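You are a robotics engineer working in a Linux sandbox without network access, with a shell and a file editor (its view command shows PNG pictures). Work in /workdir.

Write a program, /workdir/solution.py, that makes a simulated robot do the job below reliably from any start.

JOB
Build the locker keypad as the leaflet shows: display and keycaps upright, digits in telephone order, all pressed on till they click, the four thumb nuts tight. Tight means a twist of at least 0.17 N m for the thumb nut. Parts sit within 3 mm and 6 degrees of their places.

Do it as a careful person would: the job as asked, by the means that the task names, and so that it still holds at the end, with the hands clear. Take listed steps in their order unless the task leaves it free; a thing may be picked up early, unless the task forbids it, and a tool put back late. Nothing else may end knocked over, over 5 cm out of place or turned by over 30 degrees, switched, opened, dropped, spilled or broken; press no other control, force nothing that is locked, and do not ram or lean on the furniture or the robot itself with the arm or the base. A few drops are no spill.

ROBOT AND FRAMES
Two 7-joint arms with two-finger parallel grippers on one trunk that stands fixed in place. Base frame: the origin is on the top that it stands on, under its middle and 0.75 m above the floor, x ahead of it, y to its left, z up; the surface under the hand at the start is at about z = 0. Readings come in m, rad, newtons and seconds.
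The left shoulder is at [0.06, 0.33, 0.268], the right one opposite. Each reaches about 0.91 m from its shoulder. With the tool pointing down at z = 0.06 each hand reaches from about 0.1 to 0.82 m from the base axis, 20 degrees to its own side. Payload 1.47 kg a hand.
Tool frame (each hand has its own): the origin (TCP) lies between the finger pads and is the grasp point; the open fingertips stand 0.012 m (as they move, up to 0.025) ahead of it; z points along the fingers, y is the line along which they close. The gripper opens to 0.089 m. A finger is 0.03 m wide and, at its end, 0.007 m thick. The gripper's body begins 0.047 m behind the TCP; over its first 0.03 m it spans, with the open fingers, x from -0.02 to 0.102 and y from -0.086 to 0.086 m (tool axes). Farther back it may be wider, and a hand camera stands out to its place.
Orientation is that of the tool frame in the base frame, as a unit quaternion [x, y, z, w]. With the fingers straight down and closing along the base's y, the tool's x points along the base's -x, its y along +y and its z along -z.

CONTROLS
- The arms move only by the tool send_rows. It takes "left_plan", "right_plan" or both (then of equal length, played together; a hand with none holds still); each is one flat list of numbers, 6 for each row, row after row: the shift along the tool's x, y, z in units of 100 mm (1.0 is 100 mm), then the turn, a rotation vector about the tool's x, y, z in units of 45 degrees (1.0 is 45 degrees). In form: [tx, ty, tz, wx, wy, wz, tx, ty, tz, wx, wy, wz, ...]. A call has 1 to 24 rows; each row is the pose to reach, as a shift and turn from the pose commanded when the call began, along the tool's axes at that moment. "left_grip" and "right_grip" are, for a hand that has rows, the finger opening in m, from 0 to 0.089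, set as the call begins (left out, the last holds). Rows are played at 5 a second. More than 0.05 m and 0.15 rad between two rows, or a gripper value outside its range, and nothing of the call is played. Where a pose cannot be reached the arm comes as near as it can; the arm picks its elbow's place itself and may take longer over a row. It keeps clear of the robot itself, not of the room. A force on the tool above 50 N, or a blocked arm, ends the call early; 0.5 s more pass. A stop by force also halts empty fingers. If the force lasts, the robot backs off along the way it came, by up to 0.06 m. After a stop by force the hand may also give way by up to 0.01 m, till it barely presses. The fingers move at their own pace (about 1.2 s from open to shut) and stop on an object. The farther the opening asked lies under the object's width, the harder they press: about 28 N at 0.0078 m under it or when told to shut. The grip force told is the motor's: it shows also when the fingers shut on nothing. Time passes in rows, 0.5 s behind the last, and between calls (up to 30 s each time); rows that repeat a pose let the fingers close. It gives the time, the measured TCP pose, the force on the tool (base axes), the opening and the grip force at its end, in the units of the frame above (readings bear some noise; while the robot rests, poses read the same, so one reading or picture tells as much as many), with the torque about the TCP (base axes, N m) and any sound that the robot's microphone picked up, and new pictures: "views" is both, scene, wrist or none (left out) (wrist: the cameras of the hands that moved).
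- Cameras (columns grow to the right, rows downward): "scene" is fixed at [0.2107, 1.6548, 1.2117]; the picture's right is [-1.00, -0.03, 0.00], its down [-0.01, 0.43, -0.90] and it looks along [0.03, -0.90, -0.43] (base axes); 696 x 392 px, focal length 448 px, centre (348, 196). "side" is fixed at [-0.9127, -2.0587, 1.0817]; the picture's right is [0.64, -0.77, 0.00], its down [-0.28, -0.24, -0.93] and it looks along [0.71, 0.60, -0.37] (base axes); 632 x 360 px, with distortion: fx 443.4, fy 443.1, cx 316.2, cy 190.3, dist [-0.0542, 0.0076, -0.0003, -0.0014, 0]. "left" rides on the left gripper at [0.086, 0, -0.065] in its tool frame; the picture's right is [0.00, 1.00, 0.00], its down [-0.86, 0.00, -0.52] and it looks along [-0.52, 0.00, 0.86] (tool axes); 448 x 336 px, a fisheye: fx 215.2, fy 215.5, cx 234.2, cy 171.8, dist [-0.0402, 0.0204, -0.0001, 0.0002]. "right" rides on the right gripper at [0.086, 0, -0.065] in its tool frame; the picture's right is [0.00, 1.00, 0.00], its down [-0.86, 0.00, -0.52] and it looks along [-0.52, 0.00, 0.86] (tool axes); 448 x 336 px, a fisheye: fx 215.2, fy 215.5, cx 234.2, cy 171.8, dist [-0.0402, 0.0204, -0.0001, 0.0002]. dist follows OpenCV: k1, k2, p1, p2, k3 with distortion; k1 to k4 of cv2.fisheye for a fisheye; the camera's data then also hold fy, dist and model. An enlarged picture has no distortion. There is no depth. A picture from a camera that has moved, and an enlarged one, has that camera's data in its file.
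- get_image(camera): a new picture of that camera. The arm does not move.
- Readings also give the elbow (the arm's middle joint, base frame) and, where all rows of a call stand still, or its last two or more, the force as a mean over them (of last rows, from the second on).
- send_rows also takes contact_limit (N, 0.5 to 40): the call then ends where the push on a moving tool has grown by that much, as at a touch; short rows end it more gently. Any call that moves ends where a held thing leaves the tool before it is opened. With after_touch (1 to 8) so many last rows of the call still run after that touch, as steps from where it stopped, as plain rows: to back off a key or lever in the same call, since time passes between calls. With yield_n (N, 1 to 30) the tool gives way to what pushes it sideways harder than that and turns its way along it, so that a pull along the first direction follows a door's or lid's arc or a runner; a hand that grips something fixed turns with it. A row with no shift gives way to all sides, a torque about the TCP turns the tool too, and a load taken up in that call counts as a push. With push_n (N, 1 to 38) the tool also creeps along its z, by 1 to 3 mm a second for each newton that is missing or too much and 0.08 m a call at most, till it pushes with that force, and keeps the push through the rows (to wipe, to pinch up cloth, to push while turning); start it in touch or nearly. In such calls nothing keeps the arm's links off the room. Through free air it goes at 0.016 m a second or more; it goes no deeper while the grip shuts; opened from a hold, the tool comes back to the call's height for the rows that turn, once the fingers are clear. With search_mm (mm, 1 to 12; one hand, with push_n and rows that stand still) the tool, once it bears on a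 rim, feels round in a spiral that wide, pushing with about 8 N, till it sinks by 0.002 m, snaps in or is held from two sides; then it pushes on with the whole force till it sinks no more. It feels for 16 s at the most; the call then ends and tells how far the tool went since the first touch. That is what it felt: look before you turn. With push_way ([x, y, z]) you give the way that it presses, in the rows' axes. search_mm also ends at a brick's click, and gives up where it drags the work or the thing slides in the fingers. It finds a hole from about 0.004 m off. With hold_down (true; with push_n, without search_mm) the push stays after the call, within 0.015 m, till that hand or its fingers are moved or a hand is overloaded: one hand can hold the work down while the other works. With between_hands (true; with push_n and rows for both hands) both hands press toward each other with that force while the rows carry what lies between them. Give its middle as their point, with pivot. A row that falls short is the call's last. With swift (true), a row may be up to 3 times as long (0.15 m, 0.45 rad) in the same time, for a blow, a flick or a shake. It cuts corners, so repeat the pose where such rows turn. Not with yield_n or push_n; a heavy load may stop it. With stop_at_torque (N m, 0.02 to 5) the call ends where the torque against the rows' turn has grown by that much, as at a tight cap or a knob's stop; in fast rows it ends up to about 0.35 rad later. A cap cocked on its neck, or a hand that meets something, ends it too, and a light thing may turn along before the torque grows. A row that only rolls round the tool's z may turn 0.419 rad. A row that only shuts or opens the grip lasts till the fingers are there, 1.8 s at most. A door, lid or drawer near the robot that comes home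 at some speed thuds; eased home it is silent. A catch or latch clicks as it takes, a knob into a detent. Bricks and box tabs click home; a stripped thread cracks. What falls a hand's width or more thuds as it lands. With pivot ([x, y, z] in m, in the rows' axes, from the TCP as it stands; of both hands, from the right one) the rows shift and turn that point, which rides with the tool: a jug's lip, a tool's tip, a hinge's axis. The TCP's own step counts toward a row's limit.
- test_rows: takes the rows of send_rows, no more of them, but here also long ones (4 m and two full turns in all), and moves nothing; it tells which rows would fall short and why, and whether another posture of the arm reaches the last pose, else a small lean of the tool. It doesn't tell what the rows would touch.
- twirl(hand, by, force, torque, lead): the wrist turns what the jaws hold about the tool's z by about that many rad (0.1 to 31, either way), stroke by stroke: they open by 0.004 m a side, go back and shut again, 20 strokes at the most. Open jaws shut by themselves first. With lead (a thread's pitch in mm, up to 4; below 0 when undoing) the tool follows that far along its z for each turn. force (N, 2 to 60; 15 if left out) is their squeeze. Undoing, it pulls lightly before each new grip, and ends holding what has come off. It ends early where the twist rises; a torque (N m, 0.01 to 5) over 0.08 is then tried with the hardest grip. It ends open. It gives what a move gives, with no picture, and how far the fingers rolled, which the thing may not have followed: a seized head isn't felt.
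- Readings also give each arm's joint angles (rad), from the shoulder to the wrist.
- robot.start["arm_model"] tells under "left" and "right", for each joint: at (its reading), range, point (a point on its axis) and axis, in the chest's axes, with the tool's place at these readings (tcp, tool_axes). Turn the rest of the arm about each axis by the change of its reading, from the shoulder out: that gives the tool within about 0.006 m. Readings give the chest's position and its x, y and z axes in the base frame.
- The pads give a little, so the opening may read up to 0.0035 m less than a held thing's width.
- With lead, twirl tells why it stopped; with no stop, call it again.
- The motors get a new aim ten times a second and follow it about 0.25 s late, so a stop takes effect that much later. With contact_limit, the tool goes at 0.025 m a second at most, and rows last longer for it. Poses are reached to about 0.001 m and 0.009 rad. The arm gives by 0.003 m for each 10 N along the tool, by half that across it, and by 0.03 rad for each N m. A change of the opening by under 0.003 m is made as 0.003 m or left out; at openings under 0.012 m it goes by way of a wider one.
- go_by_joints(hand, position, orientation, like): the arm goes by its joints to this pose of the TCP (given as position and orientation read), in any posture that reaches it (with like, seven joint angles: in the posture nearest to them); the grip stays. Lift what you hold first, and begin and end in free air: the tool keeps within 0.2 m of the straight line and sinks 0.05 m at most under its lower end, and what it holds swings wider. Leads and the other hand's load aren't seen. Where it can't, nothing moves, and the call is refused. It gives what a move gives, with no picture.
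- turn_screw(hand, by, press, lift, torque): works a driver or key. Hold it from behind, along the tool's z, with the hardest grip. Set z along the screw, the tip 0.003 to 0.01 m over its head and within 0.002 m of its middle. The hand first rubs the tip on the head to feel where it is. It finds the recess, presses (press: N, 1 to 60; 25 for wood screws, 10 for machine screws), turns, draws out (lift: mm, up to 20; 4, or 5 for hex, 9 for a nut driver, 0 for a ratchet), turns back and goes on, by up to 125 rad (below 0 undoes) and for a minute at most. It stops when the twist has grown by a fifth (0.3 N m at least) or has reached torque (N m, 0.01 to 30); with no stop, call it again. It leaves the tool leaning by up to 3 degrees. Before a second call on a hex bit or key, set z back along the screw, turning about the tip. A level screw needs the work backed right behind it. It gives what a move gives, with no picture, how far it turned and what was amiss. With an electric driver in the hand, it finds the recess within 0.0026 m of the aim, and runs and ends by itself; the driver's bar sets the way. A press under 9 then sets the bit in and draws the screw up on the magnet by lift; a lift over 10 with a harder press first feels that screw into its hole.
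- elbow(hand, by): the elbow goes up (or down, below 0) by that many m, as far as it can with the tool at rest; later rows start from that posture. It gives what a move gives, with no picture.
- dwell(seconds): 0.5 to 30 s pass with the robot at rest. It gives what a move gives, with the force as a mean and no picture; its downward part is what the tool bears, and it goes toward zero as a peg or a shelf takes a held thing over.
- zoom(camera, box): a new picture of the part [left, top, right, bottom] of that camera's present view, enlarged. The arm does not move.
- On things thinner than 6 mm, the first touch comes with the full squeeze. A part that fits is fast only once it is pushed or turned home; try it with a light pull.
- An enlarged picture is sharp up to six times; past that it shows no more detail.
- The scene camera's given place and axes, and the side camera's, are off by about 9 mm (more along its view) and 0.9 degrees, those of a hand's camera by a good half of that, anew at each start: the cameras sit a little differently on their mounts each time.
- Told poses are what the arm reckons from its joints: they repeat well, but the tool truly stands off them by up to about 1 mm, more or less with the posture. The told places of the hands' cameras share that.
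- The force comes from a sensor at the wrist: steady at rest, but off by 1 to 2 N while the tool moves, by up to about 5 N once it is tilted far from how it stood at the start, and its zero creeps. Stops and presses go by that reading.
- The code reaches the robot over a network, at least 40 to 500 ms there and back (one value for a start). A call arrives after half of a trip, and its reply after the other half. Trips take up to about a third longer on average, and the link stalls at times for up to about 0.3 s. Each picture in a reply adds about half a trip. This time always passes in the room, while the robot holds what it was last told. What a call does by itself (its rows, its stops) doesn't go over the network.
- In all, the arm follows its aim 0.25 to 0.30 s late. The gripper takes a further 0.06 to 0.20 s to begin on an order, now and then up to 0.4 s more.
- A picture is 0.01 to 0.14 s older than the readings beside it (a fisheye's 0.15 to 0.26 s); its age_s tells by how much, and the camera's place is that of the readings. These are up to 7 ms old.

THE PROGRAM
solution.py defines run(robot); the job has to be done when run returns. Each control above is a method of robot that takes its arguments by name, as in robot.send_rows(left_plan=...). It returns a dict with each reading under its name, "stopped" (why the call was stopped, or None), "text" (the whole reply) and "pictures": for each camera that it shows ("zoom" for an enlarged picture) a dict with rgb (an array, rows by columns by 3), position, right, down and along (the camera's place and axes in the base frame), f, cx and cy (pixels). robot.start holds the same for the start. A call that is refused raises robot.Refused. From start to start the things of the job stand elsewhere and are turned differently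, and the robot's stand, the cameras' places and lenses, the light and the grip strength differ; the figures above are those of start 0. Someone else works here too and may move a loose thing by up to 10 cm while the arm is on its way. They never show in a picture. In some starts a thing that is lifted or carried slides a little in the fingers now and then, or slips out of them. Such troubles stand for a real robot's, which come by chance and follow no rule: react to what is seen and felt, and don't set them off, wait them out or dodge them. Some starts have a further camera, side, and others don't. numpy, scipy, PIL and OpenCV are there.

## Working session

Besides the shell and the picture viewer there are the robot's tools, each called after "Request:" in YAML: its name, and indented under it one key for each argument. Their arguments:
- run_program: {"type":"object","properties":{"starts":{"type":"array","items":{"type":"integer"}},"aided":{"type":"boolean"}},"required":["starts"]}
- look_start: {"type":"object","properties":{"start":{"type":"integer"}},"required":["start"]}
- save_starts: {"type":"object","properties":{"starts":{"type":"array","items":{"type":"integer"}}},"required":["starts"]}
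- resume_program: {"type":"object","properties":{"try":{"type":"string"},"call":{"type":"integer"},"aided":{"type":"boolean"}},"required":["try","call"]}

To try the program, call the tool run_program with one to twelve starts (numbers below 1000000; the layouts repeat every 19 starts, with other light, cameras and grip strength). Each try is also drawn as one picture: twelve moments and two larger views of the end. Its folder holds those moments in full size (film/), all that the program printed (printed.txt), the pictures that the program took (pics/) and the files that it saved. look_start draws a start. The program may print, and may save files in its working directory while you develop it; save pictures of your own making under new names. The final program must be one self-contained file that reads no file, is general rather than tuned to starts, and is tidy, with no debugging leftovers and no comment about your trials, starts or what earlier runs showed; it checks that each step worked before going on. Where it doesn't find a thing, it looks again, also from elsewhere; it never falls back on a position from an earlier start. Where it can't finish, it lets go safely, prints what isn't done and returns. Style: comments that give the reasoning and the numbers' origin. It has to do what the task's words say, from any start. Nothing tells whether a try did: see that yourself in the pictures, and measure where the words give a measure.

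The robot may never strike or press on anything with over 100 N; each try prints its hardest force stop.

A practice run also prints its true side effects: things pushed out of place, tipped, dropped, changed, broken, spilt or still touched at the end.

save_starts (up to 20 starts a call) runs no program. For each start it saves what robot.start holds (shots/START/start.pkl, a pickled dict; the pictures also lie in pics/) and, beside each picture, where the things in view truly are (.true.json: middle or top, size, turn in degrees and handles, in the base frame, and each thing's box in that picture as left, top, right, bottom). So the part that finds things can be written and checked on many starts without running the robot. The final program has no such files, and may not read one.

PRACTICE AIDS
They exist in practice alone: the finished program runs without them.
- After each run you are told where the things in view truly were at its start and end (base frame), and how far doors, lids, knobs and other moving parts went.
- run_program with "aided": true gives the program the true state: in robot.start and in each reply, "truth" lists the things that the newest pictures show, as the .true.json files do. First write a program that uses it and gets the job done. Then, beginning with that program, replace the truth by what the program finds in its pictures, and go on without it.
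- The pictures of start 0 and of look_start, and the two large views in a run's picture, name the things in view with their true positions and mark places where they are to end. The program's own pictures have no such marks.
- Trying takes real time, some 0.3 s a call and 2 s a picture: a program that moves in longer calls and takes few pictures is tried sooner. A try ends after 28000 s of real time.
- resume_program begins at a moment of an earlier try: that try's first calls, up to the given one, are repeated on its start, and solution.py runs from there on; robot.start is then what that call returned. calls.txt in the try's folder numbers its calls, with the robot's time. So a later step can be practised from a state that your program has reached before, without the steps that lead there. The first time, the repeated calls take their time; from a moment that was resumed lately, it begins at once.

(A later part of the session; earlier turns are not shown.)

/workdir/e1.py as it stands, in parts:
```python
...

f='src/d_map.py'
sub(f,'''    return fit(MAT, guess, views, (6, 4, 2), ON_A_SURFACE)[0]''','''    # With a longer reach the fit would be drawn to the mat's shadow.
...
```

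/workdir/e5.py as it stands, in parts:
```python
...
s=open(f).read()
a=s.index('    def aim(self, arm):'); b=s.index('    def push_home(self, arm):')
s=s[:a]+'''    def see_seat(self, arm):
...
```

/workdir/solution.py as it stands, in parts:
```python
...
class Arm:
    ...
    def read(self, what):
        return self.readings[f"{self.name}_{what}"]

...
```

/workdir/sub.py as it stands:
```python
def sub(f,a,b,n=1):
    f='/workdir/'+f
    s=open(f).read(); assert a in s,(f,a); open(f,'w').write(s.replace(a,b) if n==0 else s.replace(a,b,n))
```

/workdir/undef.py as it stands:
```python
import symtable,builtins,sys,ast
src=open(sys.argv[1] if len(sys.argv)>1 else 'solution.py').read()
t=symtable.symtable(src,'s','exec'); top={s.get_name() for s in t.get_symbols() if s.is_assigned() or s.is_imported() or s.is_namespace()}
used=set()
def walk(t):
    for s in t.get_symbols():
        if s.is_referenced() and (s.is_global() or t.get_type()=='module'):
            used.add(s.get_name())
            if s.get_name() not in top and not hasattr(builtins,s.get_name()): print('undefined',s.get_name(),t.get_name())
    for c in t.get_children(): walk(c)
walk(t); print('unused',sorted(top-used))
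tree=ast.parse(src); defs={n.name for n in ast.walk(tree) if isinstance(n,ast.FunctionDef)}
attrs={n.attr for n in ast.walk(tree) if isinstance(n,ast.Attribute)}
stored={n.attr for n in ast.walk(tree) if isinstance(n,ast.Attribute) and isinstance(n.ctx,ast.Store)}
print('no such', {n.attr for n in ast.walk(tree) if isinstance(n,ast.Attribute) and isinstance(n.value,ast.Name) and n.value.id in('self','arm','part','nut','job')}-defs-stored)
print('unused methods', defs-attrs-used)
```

```bash
cd /workdir && cat src/g_job.py; cat exp.py; cat src/x_data.py | cut -c1-200
```

```text
# ---------------------------------------------------------------- fitting the parts

# Per part: how far above its seat it first meets something if it is off its place, how far above
# it it rests at most once it has slid on (mm), and the force that pushes it home (N). Cap and
# display click at about 12 and 18 N; a nut stands on the thread's start.
Fit = collections.namedtuple("Fit", "entry slid force")
FITS = {BOARD: Fit(14, 2.5, 0), DISPLAY: Fit(9, 3, 22), PLATE: Fit(15, 3, 0), NUT: Fit(12.5, 8, 0), CAP: Fit(7, 2.5, 17)}


class Fitting(Handling):
    """Puts parts on their seats and makes them fast."""

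    def install(self, arm, part):
        """Takes a loose part to its seat and lets it go there. While the grip, or the arm, does
        not suit the seat, the part is set down in a better way and taken anew."""
        for _ in range(7):
            views = self.examine(self.use(arm), part)
            self.assign(arm, part)
            self.pick(arm, part, views)
            if self.insert(arm):
                self.fitted.append(part)
                arm.release(GRIPS[part.shape].release * MM)
                return
            self.set_down(arm)
            arm = part.fitter
        raise Trouble(f"the {part.shape.name} could not be gripped so that it fits")

    def see_seat(self, arm):
        """Measures the seat with the camera of the hand that holds the part near it."""
        part = arm.held
        seat, held = self.seat(part).p, part.shape.placed(arm.pose @ arm.hold)
        below = np.r_[arm.pose.apply(CAMERA.p)[:2], seat[2]]
        views = [arm.look((seat + self.fitted[0].pose.p + 2 * below) / 4, 0.14)]
        if part.shape not in BIG:
            views.append(arm.look((3 * seat + below) / 4, 0.06))
        self.find_keypad(views, held)
        if part.shape in (CAP, DISPLAY):
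            # The board and the plate each have a millimetre of play.
            board = self.has(BOARD)
            blockers = held + [solid for other in self.fitted if other is not board for solid in other.solids()]
            pose, share = locate(BOARD, board.pose, views[1:], ON_A_SURFACE * [0.3, 0.3, 0.2, 0.2, 0.2, 0.1], blockers=blockers)
            log('   board', ps(board.pose.inverse() @ pose), round(share, 2))
            if share > 0.7:
                board.pose = pose

    def aim(self, arm):
        """Holds the part above its seat, a big one a little aside so that the housing shows,
        and measures both the seat and the part in the hand with the same camera."""
        part, big = arm.held, arm.held.shape in BIG
        tool, seat = self.on_seat(part, arm.hold), self.seat(part).p
        aside = unit((seat - tool.apply(CAMERA.p)) * [1, 1, 0]) * 0.05 * big
        self.reach(arm, [Aim(tool.shifted(aside + (0.05 if big else 0.036) * Z), [tool])], f"the {part.shape.name}'s seat")
        self.see_hold(arm)
        self.see_seat(arm)

    def well_held(self, arm):
        """Whether the part can be fitted as it is held. The opening reads a flat-sided part's width
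        to 0.3 mm; more means that it sits askew between the pads and would go on turned."""
        shape = arm.held.shape
        askew = shape in (CAP, DISPLAY) and arm.opening > (GRIPS[shape].width + 0.55) * MM
        return not askew and self.price_of_fitting(arm, arm.held, arm.hold) < np.inf

    def insert(self, arm):
        """Brings the held part home; gives False if it is not, or no longer, held fit for that."""
        part = arm.held
        for _ in range(3):
            if self.well_held(arm):
                self.aim(arm)
            if not self.well_held(arm):
                return False
            slid_on = self.lower(arm)
            if slid_on and self.push_home(arm):
                self.follow(arm)
                part.pose = self.on_seat(part, arm.hold) @ arm.hold
                self.check_grip(arm, part.shape)
                return True
            log('AGAIN')
            arm.play(arm.route([arm.pose.shifted(0.035 * Z)], 0.005))
            if slid_on:  # no click: it sits askew between the pads and bears on one edge
                return False
        raise Trouble(f"the {part.shape.name} would not go home")

    def off_seat(self, arm):
        return (arm.pose @ arm.hold).p - self.seat(arm.held).p

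    def slid_on(self, arm):
        """Whether the held part is down on its seat, by the hand's height."""
        log('   rel', ps((self.on_seat(arm.held, arm.hold) @ arm.hold).inverse() @ arm.pose @ arm.hold), arm.read('wrist_force'), arm.snaps)
        return self.off_seat(arm)[2] < FITS[arm.held.shape].slid * MM

    def follow(self, arm):
        """Takes the seat to be where the part has gone in: feeling for it drags the keypad by a few mm."""
        self.shift_keypad(self.fitted[0].pose.shifted(self.off_seat(arm)))

    def lower(self, arm):
        """Lowers the part onto its seat, and feels round for the seat if it stops short."""
        shape, tool = arm.held.shape, self.on_seat(arm.held, arm.hold)
        entry, arm.snaps = FITS[shape].entry, 0
        arm.move(Pose((*tool.p[:2], arm.pose.p[2]), tool.R), stride=0.015)
        if arm.feel(tool.shifted((entry + 6) * MM * Z), 6, 5 * MM)["stopped"]:
            raise Trouble(f"something is in the way of the {shape.name}")
        arm.settle(tool.shifted((entry + 4) * MM * Z))
        log('   pre', self.slid_on(arm))
        arm.feel(arm.pose.shifted(-(entry + 8) * MM * Z), 5, 1.2 * MM)
        if self.slid_on(arm):
            return True
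        arm.play([arm.pose] * 3, push_n=8, search_mm=3)
        if shape is NUT or not self.slid_on(arm):
            self.see_hold(arm)  # it may have slid in the fingers
        if shape is NUT and self.slid_on(arm):
            # No click tells a nut on its stud from one that has come down beside it.
            self.follow(arm)
            self.see_seat(arm)
            log('   beside?', self.off_seat(arm) * 1000)
            return np.linalg.norm(self.off_seat(arm)[:2]) < 2.5 * MM
        return self.slid_on(arm)

    def push_home(self, arm):
        """Presses a cap or the display down till it clicks. Sent straight down, the arm's springs
        would also push outward with 0.45 of the force, so it is sent that much toward its column."""
        force, way = FITS[arm.held.shape].force, unit(-Z - 0.45 * unit(arm.to_wrist(arm.pose)))
        for push in (force, force + 8) if force else ():
            arm.play([arm.pose] * 8, push_n=push, push_way=[float(v) for v in arm.pose.R.T @ way])
            log('   pushed', self.slid_on(arm))
            if arm.snaps:
                return True
        return not force

    def check_seat(self, part):
        """Measures how the board or the plate lies in the housing."""
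        views = self.two_views(part.fitter, part.pose.p, 0.19, 0.28)
        self.find_keypad(views)
        housing = self.fitted[0]
        if part.shape is BOARD:
            housing.pose = fit(HOUSING, housing.pose, views, (4, 2, 1.5), ON_A_SURFACE, blockers=part.solids())[0]
        part.pose, share = locate(part.shape, part.pose, views, ANYHOW * 0.4, blockers=housing.solids())
        distance, angle = gap(part.pose, self.seat(part))
        log('seated', ps(housing.pose.inverse() @ part.pose), round(share, 2)); note(views, part.shape, part.pose, 'seated')
        if share < 0.5 or distance > 3 * MM or angle > 2 * DEG:
            raise Trouble(f"the {part.shape.name} does not lie in its place")

    @staticmethod
    def roll(nut, yaw, grip, **options):
        """Sets the grip, waits three rows for the fingers, and rolls the hand to a yaw within the
        nut's free swing, by up to 23 degrees a row. Gives the angle rolled and whether it was stopped."""
        arm, middle = nut.fitter, nut.swing.mean()

        def to_go():
            return middle + wrap(lean_and_yaw(arm.pose.R)[1] - middle) - yaw

        angle = to_go()
        count = int(abs(angle) / (23 * DEG)) + 1
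        rows = [float(v) for k in range(-2, count + 1) for v in (0, 0, 0, 0, 0, angle * max(k, 0) / count / (45 * DEG))]
        reply = arm.call("send_rows", **{f"{arm.name}_plan": rows, f"{arm.name}_grip": grip}, **options)
        st(arm, reply, 'roll')
        return angle - to_go(), bool(reply["stopped"])

    def straddle(self, nut):
        """Sets the open fingers round a nut on its stud, at the beginning of a swing that the arm can follow."""
        arm = self.use(nut.fitter)
        if np.linalg.norm(arm.pose.p - nut.pose.p) > 0.04:
            self.reach(arm, [Aim(Pose(nut.pose.p + 0.06 * Z, down(nut.swing[1])), grip=0.036)], "a thumb nut")
            self.find_keypad([arm.look(self.fitted[0].pose.p / 3 + nut.pose.p * 2 / 3, 0.14)])
            arm.settle(Pose(nut.pose.p + 0.045 * Z, down(nut.swing[1])))
            if arm.feel(arm.pose.shifted(-0.025 * Z), 4, 3 * MM)["stopped"]:
                raise Trouble("a finger met something on its way to a thumb nut")
        # The fingertips end 5 mm above the plate, level with the underside of a tight nut's disc.
        place = nut.pose.p + 0.0195 * Z
        arm.settle(Pose(place, down(nut.swing[1])))
        while np.ptp(nut.swing) > 90 * DEG and not arm.reaches([Pose(place, down(yaw)) for yaw in np.linspace(*nut.swing[::-1], 4)]):
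            nut.swing[0] += 30 * DEG

    def tighten(self, nut):
        """Runs the nut down in long strokes (some 38 rad for 5 mm of thread), then tightens it
        with the hardest grip to 0.25 N m, half as much again as it needs."""
        self.straddle(nut)
        arm, (low, high) = nut.fitter, nut.swing
        for _ in range(int(70 / (high - low)) + 1):
            angle, stopped = self.roll(nut, low, 0.02, stop_at_torque=0.1)
            nut.turned += angle
            if arm.opening < 0.0215:
                break
            if stopped:
                self.roll(nut, nut.swing.mean(), 0.034)
                reply = arm.call("twirl", hand=arm.name, by=1.5, force=30, torque=0.25, lead=0.8)
                st(arm, reply, 'twirl'); log('turned', nut.turned)
                if "torque" in str(reply["stopped"]):
                    if nut.turned > 15:
                        return
                    # Tight so soon, it is cocked on the thread: it is turned back for a new start.
                    self.roll(nut, low, 0.034)
                    nut.turned += self.roll(nut, high, 0.017)[0]
            self.roll(nut, high, 0.034)
        self.fitted.remove(nut)
        raise Trouble("a thumb nut does not run down its stud")


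# ---------------------------------------------------------------- the job

# The leaflet's steps after the first, which is to lay the housing down.
STEPS = [(BOARD, 1), (DISPLAY, 1), (PLATE, 1), (NUT, 4), (CAP, 12)]
TRIES = 7  # for one part


class Job(Fitting):
    """Works through the leaflet, and begins anew from a fresh look whenever a step fails."""

    def __init__(self, robot):
        super().__init__(robot)
        self.mishaps = (Trouble, robot.Refused, ValueError)  # numpy raises ValueError where a fit has no solution
        self.stale = True  # whether the table has to be looked over

    def to_do(self):
        """The steps that are left: (shape, how many)."""
        left = [(shape, count - sum(part.done for part in self.fitted if part.shape is shape)) for shape, count in STEPS]
        return [step for step in left if step[1]]

    def choose(self, shape):
        """The next part and the arm to take it. One that has fallen on a big one is in the way and
        comes first, then those in the open. One that gave trouble comes last, and for a change to the other arm."""
        parts = [part for part in self.loose if part.shape is shape]
        if not parts:
            raise Trouble(f"no loose {shape.name} is to be seen")
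        part = min(parts, key=lambda part: (self.tries(part.pose), -part.floor, abs(part.pose.p[0] - 0.36)))
        near, far = sorted(self.arms, key=lambda arm: np.linalg.norm(part.pose.p - arm.shoulder))
        arm = far if self.tries(part.pose) % 3 == 2 and far.strain(Pose(part.pose.p, FINGERS_DOWN)) < OUT_OF_REACH else near
        self.tried.append(part.pose.p)
        log('=====', shape.name, arm.name, ps(part.pose))
        return arm, part

    def advance(self, shape, count):
        """Gets one more of the count parts of this shape done."""
        if self.stale:
            self.recover()
            self.survey()
            if shape not in BIG and sum(part.shape is shape for part in self.loose + self.fitted if not part.done) < count:
                self.rummage(shape)
            log('survey', ps(self.mat), [(p.shape.name[0], (p.pose.p[:2] * 1000).round().tolist()) for p in self.loose + self.fitted[:1]])
            self.stale = False
        if self.fitted[-1].done:
            self.install(*self.choose(shape))
        part = self.fitted[-1]
        if shape is NUT:
            self.tighten(part)
        part.fitter.withdraw()
        if shape in BIG:
            self.check_seat(part)
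        part.done = True

    def recover(self):
        """Brings the hands clear and empty, wherever a mishap has left them."""
        if self.fitted and self.fitted[-1].shape in BIG and not self.fitted[-1].done:
            part = self.fitted.pop()
            self.last_seen[part.shape] = part.pose
        for arm in self.arms:
            if arm.held:
                arm.grip(0)
            if arm.held and arm.opening < 1.5 * MM:
                self.last_seen[arm.held.shape] = arm.pose @ arm.hold
                arm.release(0.02)
            if arm.pose.p[2] < 0.13 and not arm.held:
                arm.grip(min(arm.opening + 6 * MM, 0.088))
                arm.withdraw()
            height = HIGH if arm.held and arm.held.shape in BIG else 0.15
            if arm.pose.p[2] < height:
                arm.play(arm.route([Pose((*arm.pose.p[:2], height), arm.pose.R)], 0.012))
            arm.raise_elbow()
            if arm.held:
                self.set_down(arm)

    def build(self):
        failures = 0
        while self.to_do() and failures < TRIES:
            try:
                self.advance(*self.to_do()[0])
                failures = 0
                checkpoint(self)
            except self.mishaps as mishap:
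                log("TROUBLE", mishap, __import__('traceback').format_exc() if isinstance(mishap, ValueError) else '')
                print(f"Looking anew, as {mishap}.")
                self.stale, failures = True, failures + 1

    def stand_clear(self):
        """Leaves the hands empty and away from the keypad, whatever came before."""
        if self.stale:
            with contextlib.suppress(*self.mishaps):
                self.recover()
        for arm in self.arms:
            with contextlib.suppress(*self.mishaps):
                if arm.held:
                    arm.feel(Pose((*arm.pose.p[:2], 0), arm.pose.R), 3, 4 * MM)
                    arm.release(arm.opening + 8 * MM)
                    arm.withdraw()
                if self.mat:
                    self.park(arm)


def run(robot):
    job = Job(robot)
    job.build()
    job.stand_clear()
    undone = ", ".join(f"{count} x {shape.name}" for shape, count in job.to_do())
    print(f"Not fitted or not made fast: {undone}." if undone else "The keypad is built.")


RESUME = None
def run(robot):
    import sys; sys.stdout = open('log.txt', 'w', buffering=1)
    robot = Spy(robot)
    d = None
    if RESUME and robot.start['t'] > 1:
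        d = _pickle.load(open('/workdir/runs/' + RESUME, 'rb'))
        robot.start['arm_model'] = d['model']; robot.start['pictures'] = dict(zip(('left', 'right'), d['lens'])); robot.count = d['count']
    job = _job[0] = Job(robot)
    if d: restore(job, d)
    try: job.build(); job.stand_clear()
    except Exception:
        import traceback; traceback.print_exc(file=sys.stdout)
    log('END', len(job.fitted), _time.process_time())
    print('END', [(s.name, n) for s, n in job.to_do()], job.left.readings['t'], file=sys.__stdout__)


class Spy:
    """dev only: counts the calls"""
    def __init__(self, robot):
        self.r = robot; self.start = dict(robot.start); self.Refused = robot.Refused; self.count = 0
    def __getattr__(self, k):
        f = getattr(self.r, k)
        def g(**a):
            self.count += 1
            r = f(**a)
            if r.get('heard') and 'snap' not in str(r['heard']): log('HEARD', r['heard'])
            if k == 'test_rows' and 'short' in r['text']: log('   test:', r['text'][:160].replace('\n', ' '))
            if k == 'elbow': log('   elbow')
            return r
        return g
```

```bash
cd /workdir && cp -r src old/src_039 && cat > final.py <<'EOF'
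"""Builds the tidy solution.py from src/ by taking out the development statements."""
import ast, glob, re, sys
HEAD = open('head.txt').read()
src = ''.join(open(f).read() for f in sorted(glob.glob('src/[a-w]_*.py')))
DEV = {'log', 'note', 'st', 'checkpoint'}
def dev(n):
    if isinstance(n, ast.Expr) and isinstance(n.value, ast.Call) and isinstance(n.value.func, ast.Name) and n.value.func.id in DEV:
        return True
    return isinstance(n, ast.If) and not n.orelse and all(dev(b) for b in n.body)
tree = ast.parse(src)
drop, keep = set(), set()
def walk(n):
    for c in ast.iter_child_nodes(n):
        if dev(c):
            drop.update(range(c.lineno, c.end_lineno + 1))
        else:
            if isinstance(c, ast.stmt): keep.add(c.lineno)
            walk(c)
walk(tree)
assert not drop & keep, drop & keep
out = HEAD + ''.join(l for k, l in enumerate(src.splitlines(True), 1) if k not in drop)
ast.parse(out)
open(sys.argv[1] if len(sys.argv) > 1 else 'solution.py', 'w').write(out)
print(len(drop), 'lines dropped;', out.count('\n'), 'left')
EOF
cat > head.txt <<'EOF'
"""Builds the locker keypad in the leaflet's order: board, display, plate, four thumb nuts, twelve keycaps.

The hands' cameras look the table over and are calibrated on the big parts. Every part is then
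found by laying a model of its edges on enlarged pictures, and caps and display are told apart,
and turned upright, by their prints. A part is measured again in the fingers, lowered onto its
seat by feel, and pressed till it clicks or run down till it is tight. Whenever a check fails,
the hands are emptied, the table is looked over anew and the step is tried again.

Lengths are in m and angles in rad unless said otherwise; poses are in the robot's base frame.
"""

EOF
python3 final.py fin.py && python3 undef.py fin.py && python3 -m pyflakes fin.py 2>&1 | head; grep -n "log(\|note(\| st(\|ps(\|hs(" fin.py | grep -v "np.log\|grips(\|steps(" | head; awk 'length>130' fin.py | wc -l;  awk 'length>140' fin.py | wc -l
```

```text
37 lines dropped; 1901 left
unused ['UNDERLINE', 'run']
no such set()
unused methods {'matches', '__matmul__', 'run', 'match', 'to_go', 'merit'}
python3.13: No module named pyflakes
6
0
```

```bash
cd /workdir && cat > locals_check.py <<'EOF'
import ast,sys
tree=ast.parse(open(sys.argv[1]).read())
for f in ast.walk(tree):
    if isinstance(f,ast.FunctionDef):
        st={n.id for n in ast.walk(f) if isinstance(n,ast.Name) and isinstance(n.ctx,ast.Store)}|{a.arg for a in f.args.args}
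        ld={n.id for n in ast.walk(f) if isinstance(n,ast.Name) and isinstance(n.ctx,ast.Load)}
        u=st-ld-{'_','self'}
        if u: print(f.name,u)
EOF
python3 locals_check.py fin.py; grep -n "#" fin.py | cut -c1-200 | sed -n 1,200p
```

```text
35:# ---------------------------------------------------------------- geometry
161:# ---------------------------------------------------------------- the parts
162:# Sizes are in mm, as measured on the parts with the hand cameras. Each part's x points to
163:# the top of the keypad, its y to the left and its z out of its face.
231:        # On a rounded edge the outline runs where the line of sight grazes it.
273:KEY_ORDER = "123456789C0K"  # K is the green OK key
277:# The housing's origin is the middle of its underside.
288:# The board's origin is the middle of its upper face.
299:# The plate's origin is the middle of its upper face; a flange stands on each long side.
307:# The origins of cap and display are their middles. A cap has a square socket underneath.
313:# A nut's origin is the middle of its knurled and chamfered disc, which stands on a boss.
314:# The disc hides the boss from 40 degrees above the level on.
323:# The mat's origin is the middle of its near upper edge.
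330:# What is fixed, in the mat's frame: the table, the battens under the plate, the leaflet (leaning
331:# back by 31 degrees), the parcel locker, the window sill and the wall.
340:# ---------------------------------------------------------------- pictures
342:# How far a pose may be off its guess (m and rad, along and about x, y, z).
353:        self.centre = np.array([picture["cx"], picture["cy"]]) - 0.5  # told from the pixels' corner
448:    # Grey levels per pixel: the colour's slope for an edge, the brightness's bend for a line.
465:    # Next to a pad the light fades, and the shade's border would be taken for the edge.
506:                # Cauchy weights; faint edges count less, and neighbours share their errors.
533:# ---------------------------------------------------------------- reading the prints
534:# The outlines of the keys' signs, traced from enlarged pictures: corners in tenths of a mm to the
535:# right and up from the face's middle. Every sign is underlined.
564:# The display shows a line of text above six dashes.
566:PIXEL = 0.5  # mm of a face to a pixel of its picture
581:        fine[20:120, 45:-45] = 0.4  # the text blurs to a grey band
590:    # A chord meets the curve that it stands for at 0.21 of its length from either end.
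612:        # A face counts the less the more it is seen edge on, and not at all within 15 degrees of that.
628:        # The right print correlates by 0.85 or more (the display's, only sketched, by 0.6).
656:# ---------------------------------------------------------------- the arms
659:OUT_OF_REACH = 0.045  # the strain beyond which an arm does not get to a pose
699:        self.held, self.hold = None, Pose()  # the part in the fingers and its pose in the tool frame
772:            # The elbow can swing to lend the joint some 0.3 rad, which spares a full turn.
858:# ---------------------------------------------------------------- the table from above
884:    # With a longer reach the fit would be drawn to the mat's shadow.
902:            # The mat is the warmest large thing in a picture and the table the coolest.
954:                if whole.sum() * CELL ** 2 > 0.002:  # the display covers 0.0036 m2, a cap a third of that
962:    level = ANYHOW * [1, 1, 1, 0.1, 0.1, 0.5]  # with some give for a camera that is not calibrated yet
972:            # The rows of keys look alike, so the match is also slid along its length and turned round.
980:    best, most = None, 0.48  # other things meet up to 0.46 of the edges, the right one 0.52 or more
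984:        if most > 0.74:  # the housing with the board in it passes for the plate by up to 0.67
1030:# ---------------------------------------------------------------- moving among the things
1062:        self.swing, self.turned = None, 0.0  # a nut's free range of yaws, and how far it has been run down
1075:# Where a hand is to go, the poses that it must be able to reach from there, and its opening on the way.
1086:        self.loose, self.fitted = [], []  # the first of the fitted is the housing itself
1087:        # The arms' columns, and the camera pole with its foot.
1187:# ---------------------------------------------------------------- finding the things
1189:# The big parts' outlines, and the heights of their origins as they are laid out.
1198:        self.shifts = itertools.cycle((0, 0.04, -0.04))  # each new survey looks from elsewhere
1199:        self.tried = []  # the places where parts have been gone for
1200:        self.last_seen = {}  # by shape: where to look for a big part that is not found lying flat
1224:        # A part that has fallen on it may hide the keypad; it is checked again before each fitting.
1301:                    # It has to rest on something, and not in it as a fitted part does round its stem.
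1328:            # A print that faces sideways may take four views to be seen.
1338:        # The neighbours' exact places tell how much room the fingers have.
1347:# ---------------------------------------------------------------- picking up and setting down
1351:# Per part: the points that it may be gripped round, its width there, how far the fingertips go
1352:# past that point, the tool's yaws, and the opening that lets it go once it is fitted (all in mm).
1353:# The plate is taken by a flange and the board by its middle switch, with the camera over
1354:# a long side: from there the board leaves the housing in sight.
1361:# The tilts (degrees) from which a part that is let go settles upright, on its side or upside
1362:# down, with a good margin to its tipping angles, and the price of the regrips that follow.
1367:# The hand's height for taking a big part back: one that has slid may dangle by its edge.
1439:        taken = [other.label for other in self.fitted]  # a cap whose sign is among these was misread
1514:        # A last look from right above, as someone may have moved the part meanwhile.
1528:        # The pads centre the part along the closing line and leave it where it is otherwise.
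1612:# ---------------------------------------------------------------- fitting the parts
1614:# Per part: how far above its seat it first meets something if it is off its place, how far above
1615:# it it rests at most once it has slid on (mm), and the force that pushes it home (N). Cap and
1616:# display click at about 12 and 18 N; a nut stands on the thread's start.
1649:            # The board and the plate each have a millimetre of play.
1688:            if slid_on:  # no click: it sits askew between the pads and bears on one edge
1716:            self.see_hold(arm)  # it may have slid in the fingers
1718:            # No click tells a nut on its stud from one that has come down beside it.
1770:        # The fingertips end 5 mm above the plate, level with the underside of a tight nut's disc.
1792:                    # Tight so soon, it is cocked on the thread: it is turned back for a new start.
1800:# ---------------------------------------------------------------- the job
1802:# The leaflet's steps after the first, which is to lay the housing down.
1804:TRIES = 7  # for one part
1812:        self.mishaps = (Trouble, robot.Refused, ValueError)  # numpy raises ValueError where a fit has no solution
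1813:        self.stale = True  # whether the table has to be looked over
```

```bash
cd /workdir && python3 - <<'EOF'
from sub import sub
sub('src/d_map.py', "best, most = None, 0.48  # other things meet up to 0.46 of the edges, the right one 0.52 or more", "best, most = None, 0.48  # clutter meets under half of a model's edges by chance")
sub('src/d_map.py', "if most > 0.74:  # the housing with the board in it passes for the plate by up to 0.67", "if most > 0.74:  # the housing with the board in it shares two thirds of the plate's edges")
sub('src/g_job.py', "self.mishaps = (Trouble, robot.Refused, ValueError)  # numpy raises ValueError where a fit has no solution", "self.mishaps = (Trouble, robot.Refused, ValueError, cv2.error)  # the last two: a fit without a solution")
EOF
python3 final.py && python3 undef.py && sed -n 1,30p solution.py && tail -12 solution.py && python3 -c "
import importlib.util,time
t=time.time();s=importlib.util.spec_from_file_location('s','solution.py');m=importlib.util.module_from_spec(s);s.loader.exec_module(m);print('ok',time.time()-t)"; md5sum solution.py; cp solution.py old/final_040.py; df -h /workdir | tail -1; du -sh runs
```

```text
37 lines dropped; 1901 left
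unused ['UNDERLINE', 'run']
no such set()
unused methods {'matches', 'run', 'merit', 'match', '__matmul__', 'to_go'}
"""Builds the locker keypad in the leaflet's order: board, display, plate, four thumb nuts, twelve keycaps.

The hands' cameras look the table over and are calibrated on the big parts. Every part is then
found by laying a model of its edges on enlarged pictures, and caps and display are told apart,
and turned upright, by their prints. A part is measured again in the fingers, lowered onto its
seat by feel, and pressed till it clicks or run down till it is tight. Whenever a check fails,
the hands are emptied, the table is looked over anew and the step is tried again.

Lengths are in m and angles in rad unless said otherwise; poses are in the robot's base frame.
"""

import collections
import contextlib
import functools
import itertools

import cv2
import numpy as np
from scipy import ndimage
from scipy.spatial.transform import Rotation

MM = 1e-3
DEG = np.pi / 180
X, Y, Z = np.eye(3)


class Trouble(Exception):
    """A step has failed in a way that calls for a new look and a new attempt."""


                    arm.release(arm.opening + 8 * MM)
                    arm.withdraw()
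                if self.mat:
                    self.park(arm)


def run(robot):
    job = Job(robot)
    job.build()
    job.stand_clear()
    undone = ", ".join(f"{count} x {shape.name}" for shape, count in job.to_do())
    print(f"Not fitted or not made fast: {undone}." if undone else "The keypad is built.")
ok 0.7133138179779053
3f911564cd32f11e3ca2eaa5ac699e20  solution.py
/dev/vda        252G  9.0G   73G  12% /
7.4G	runs
```

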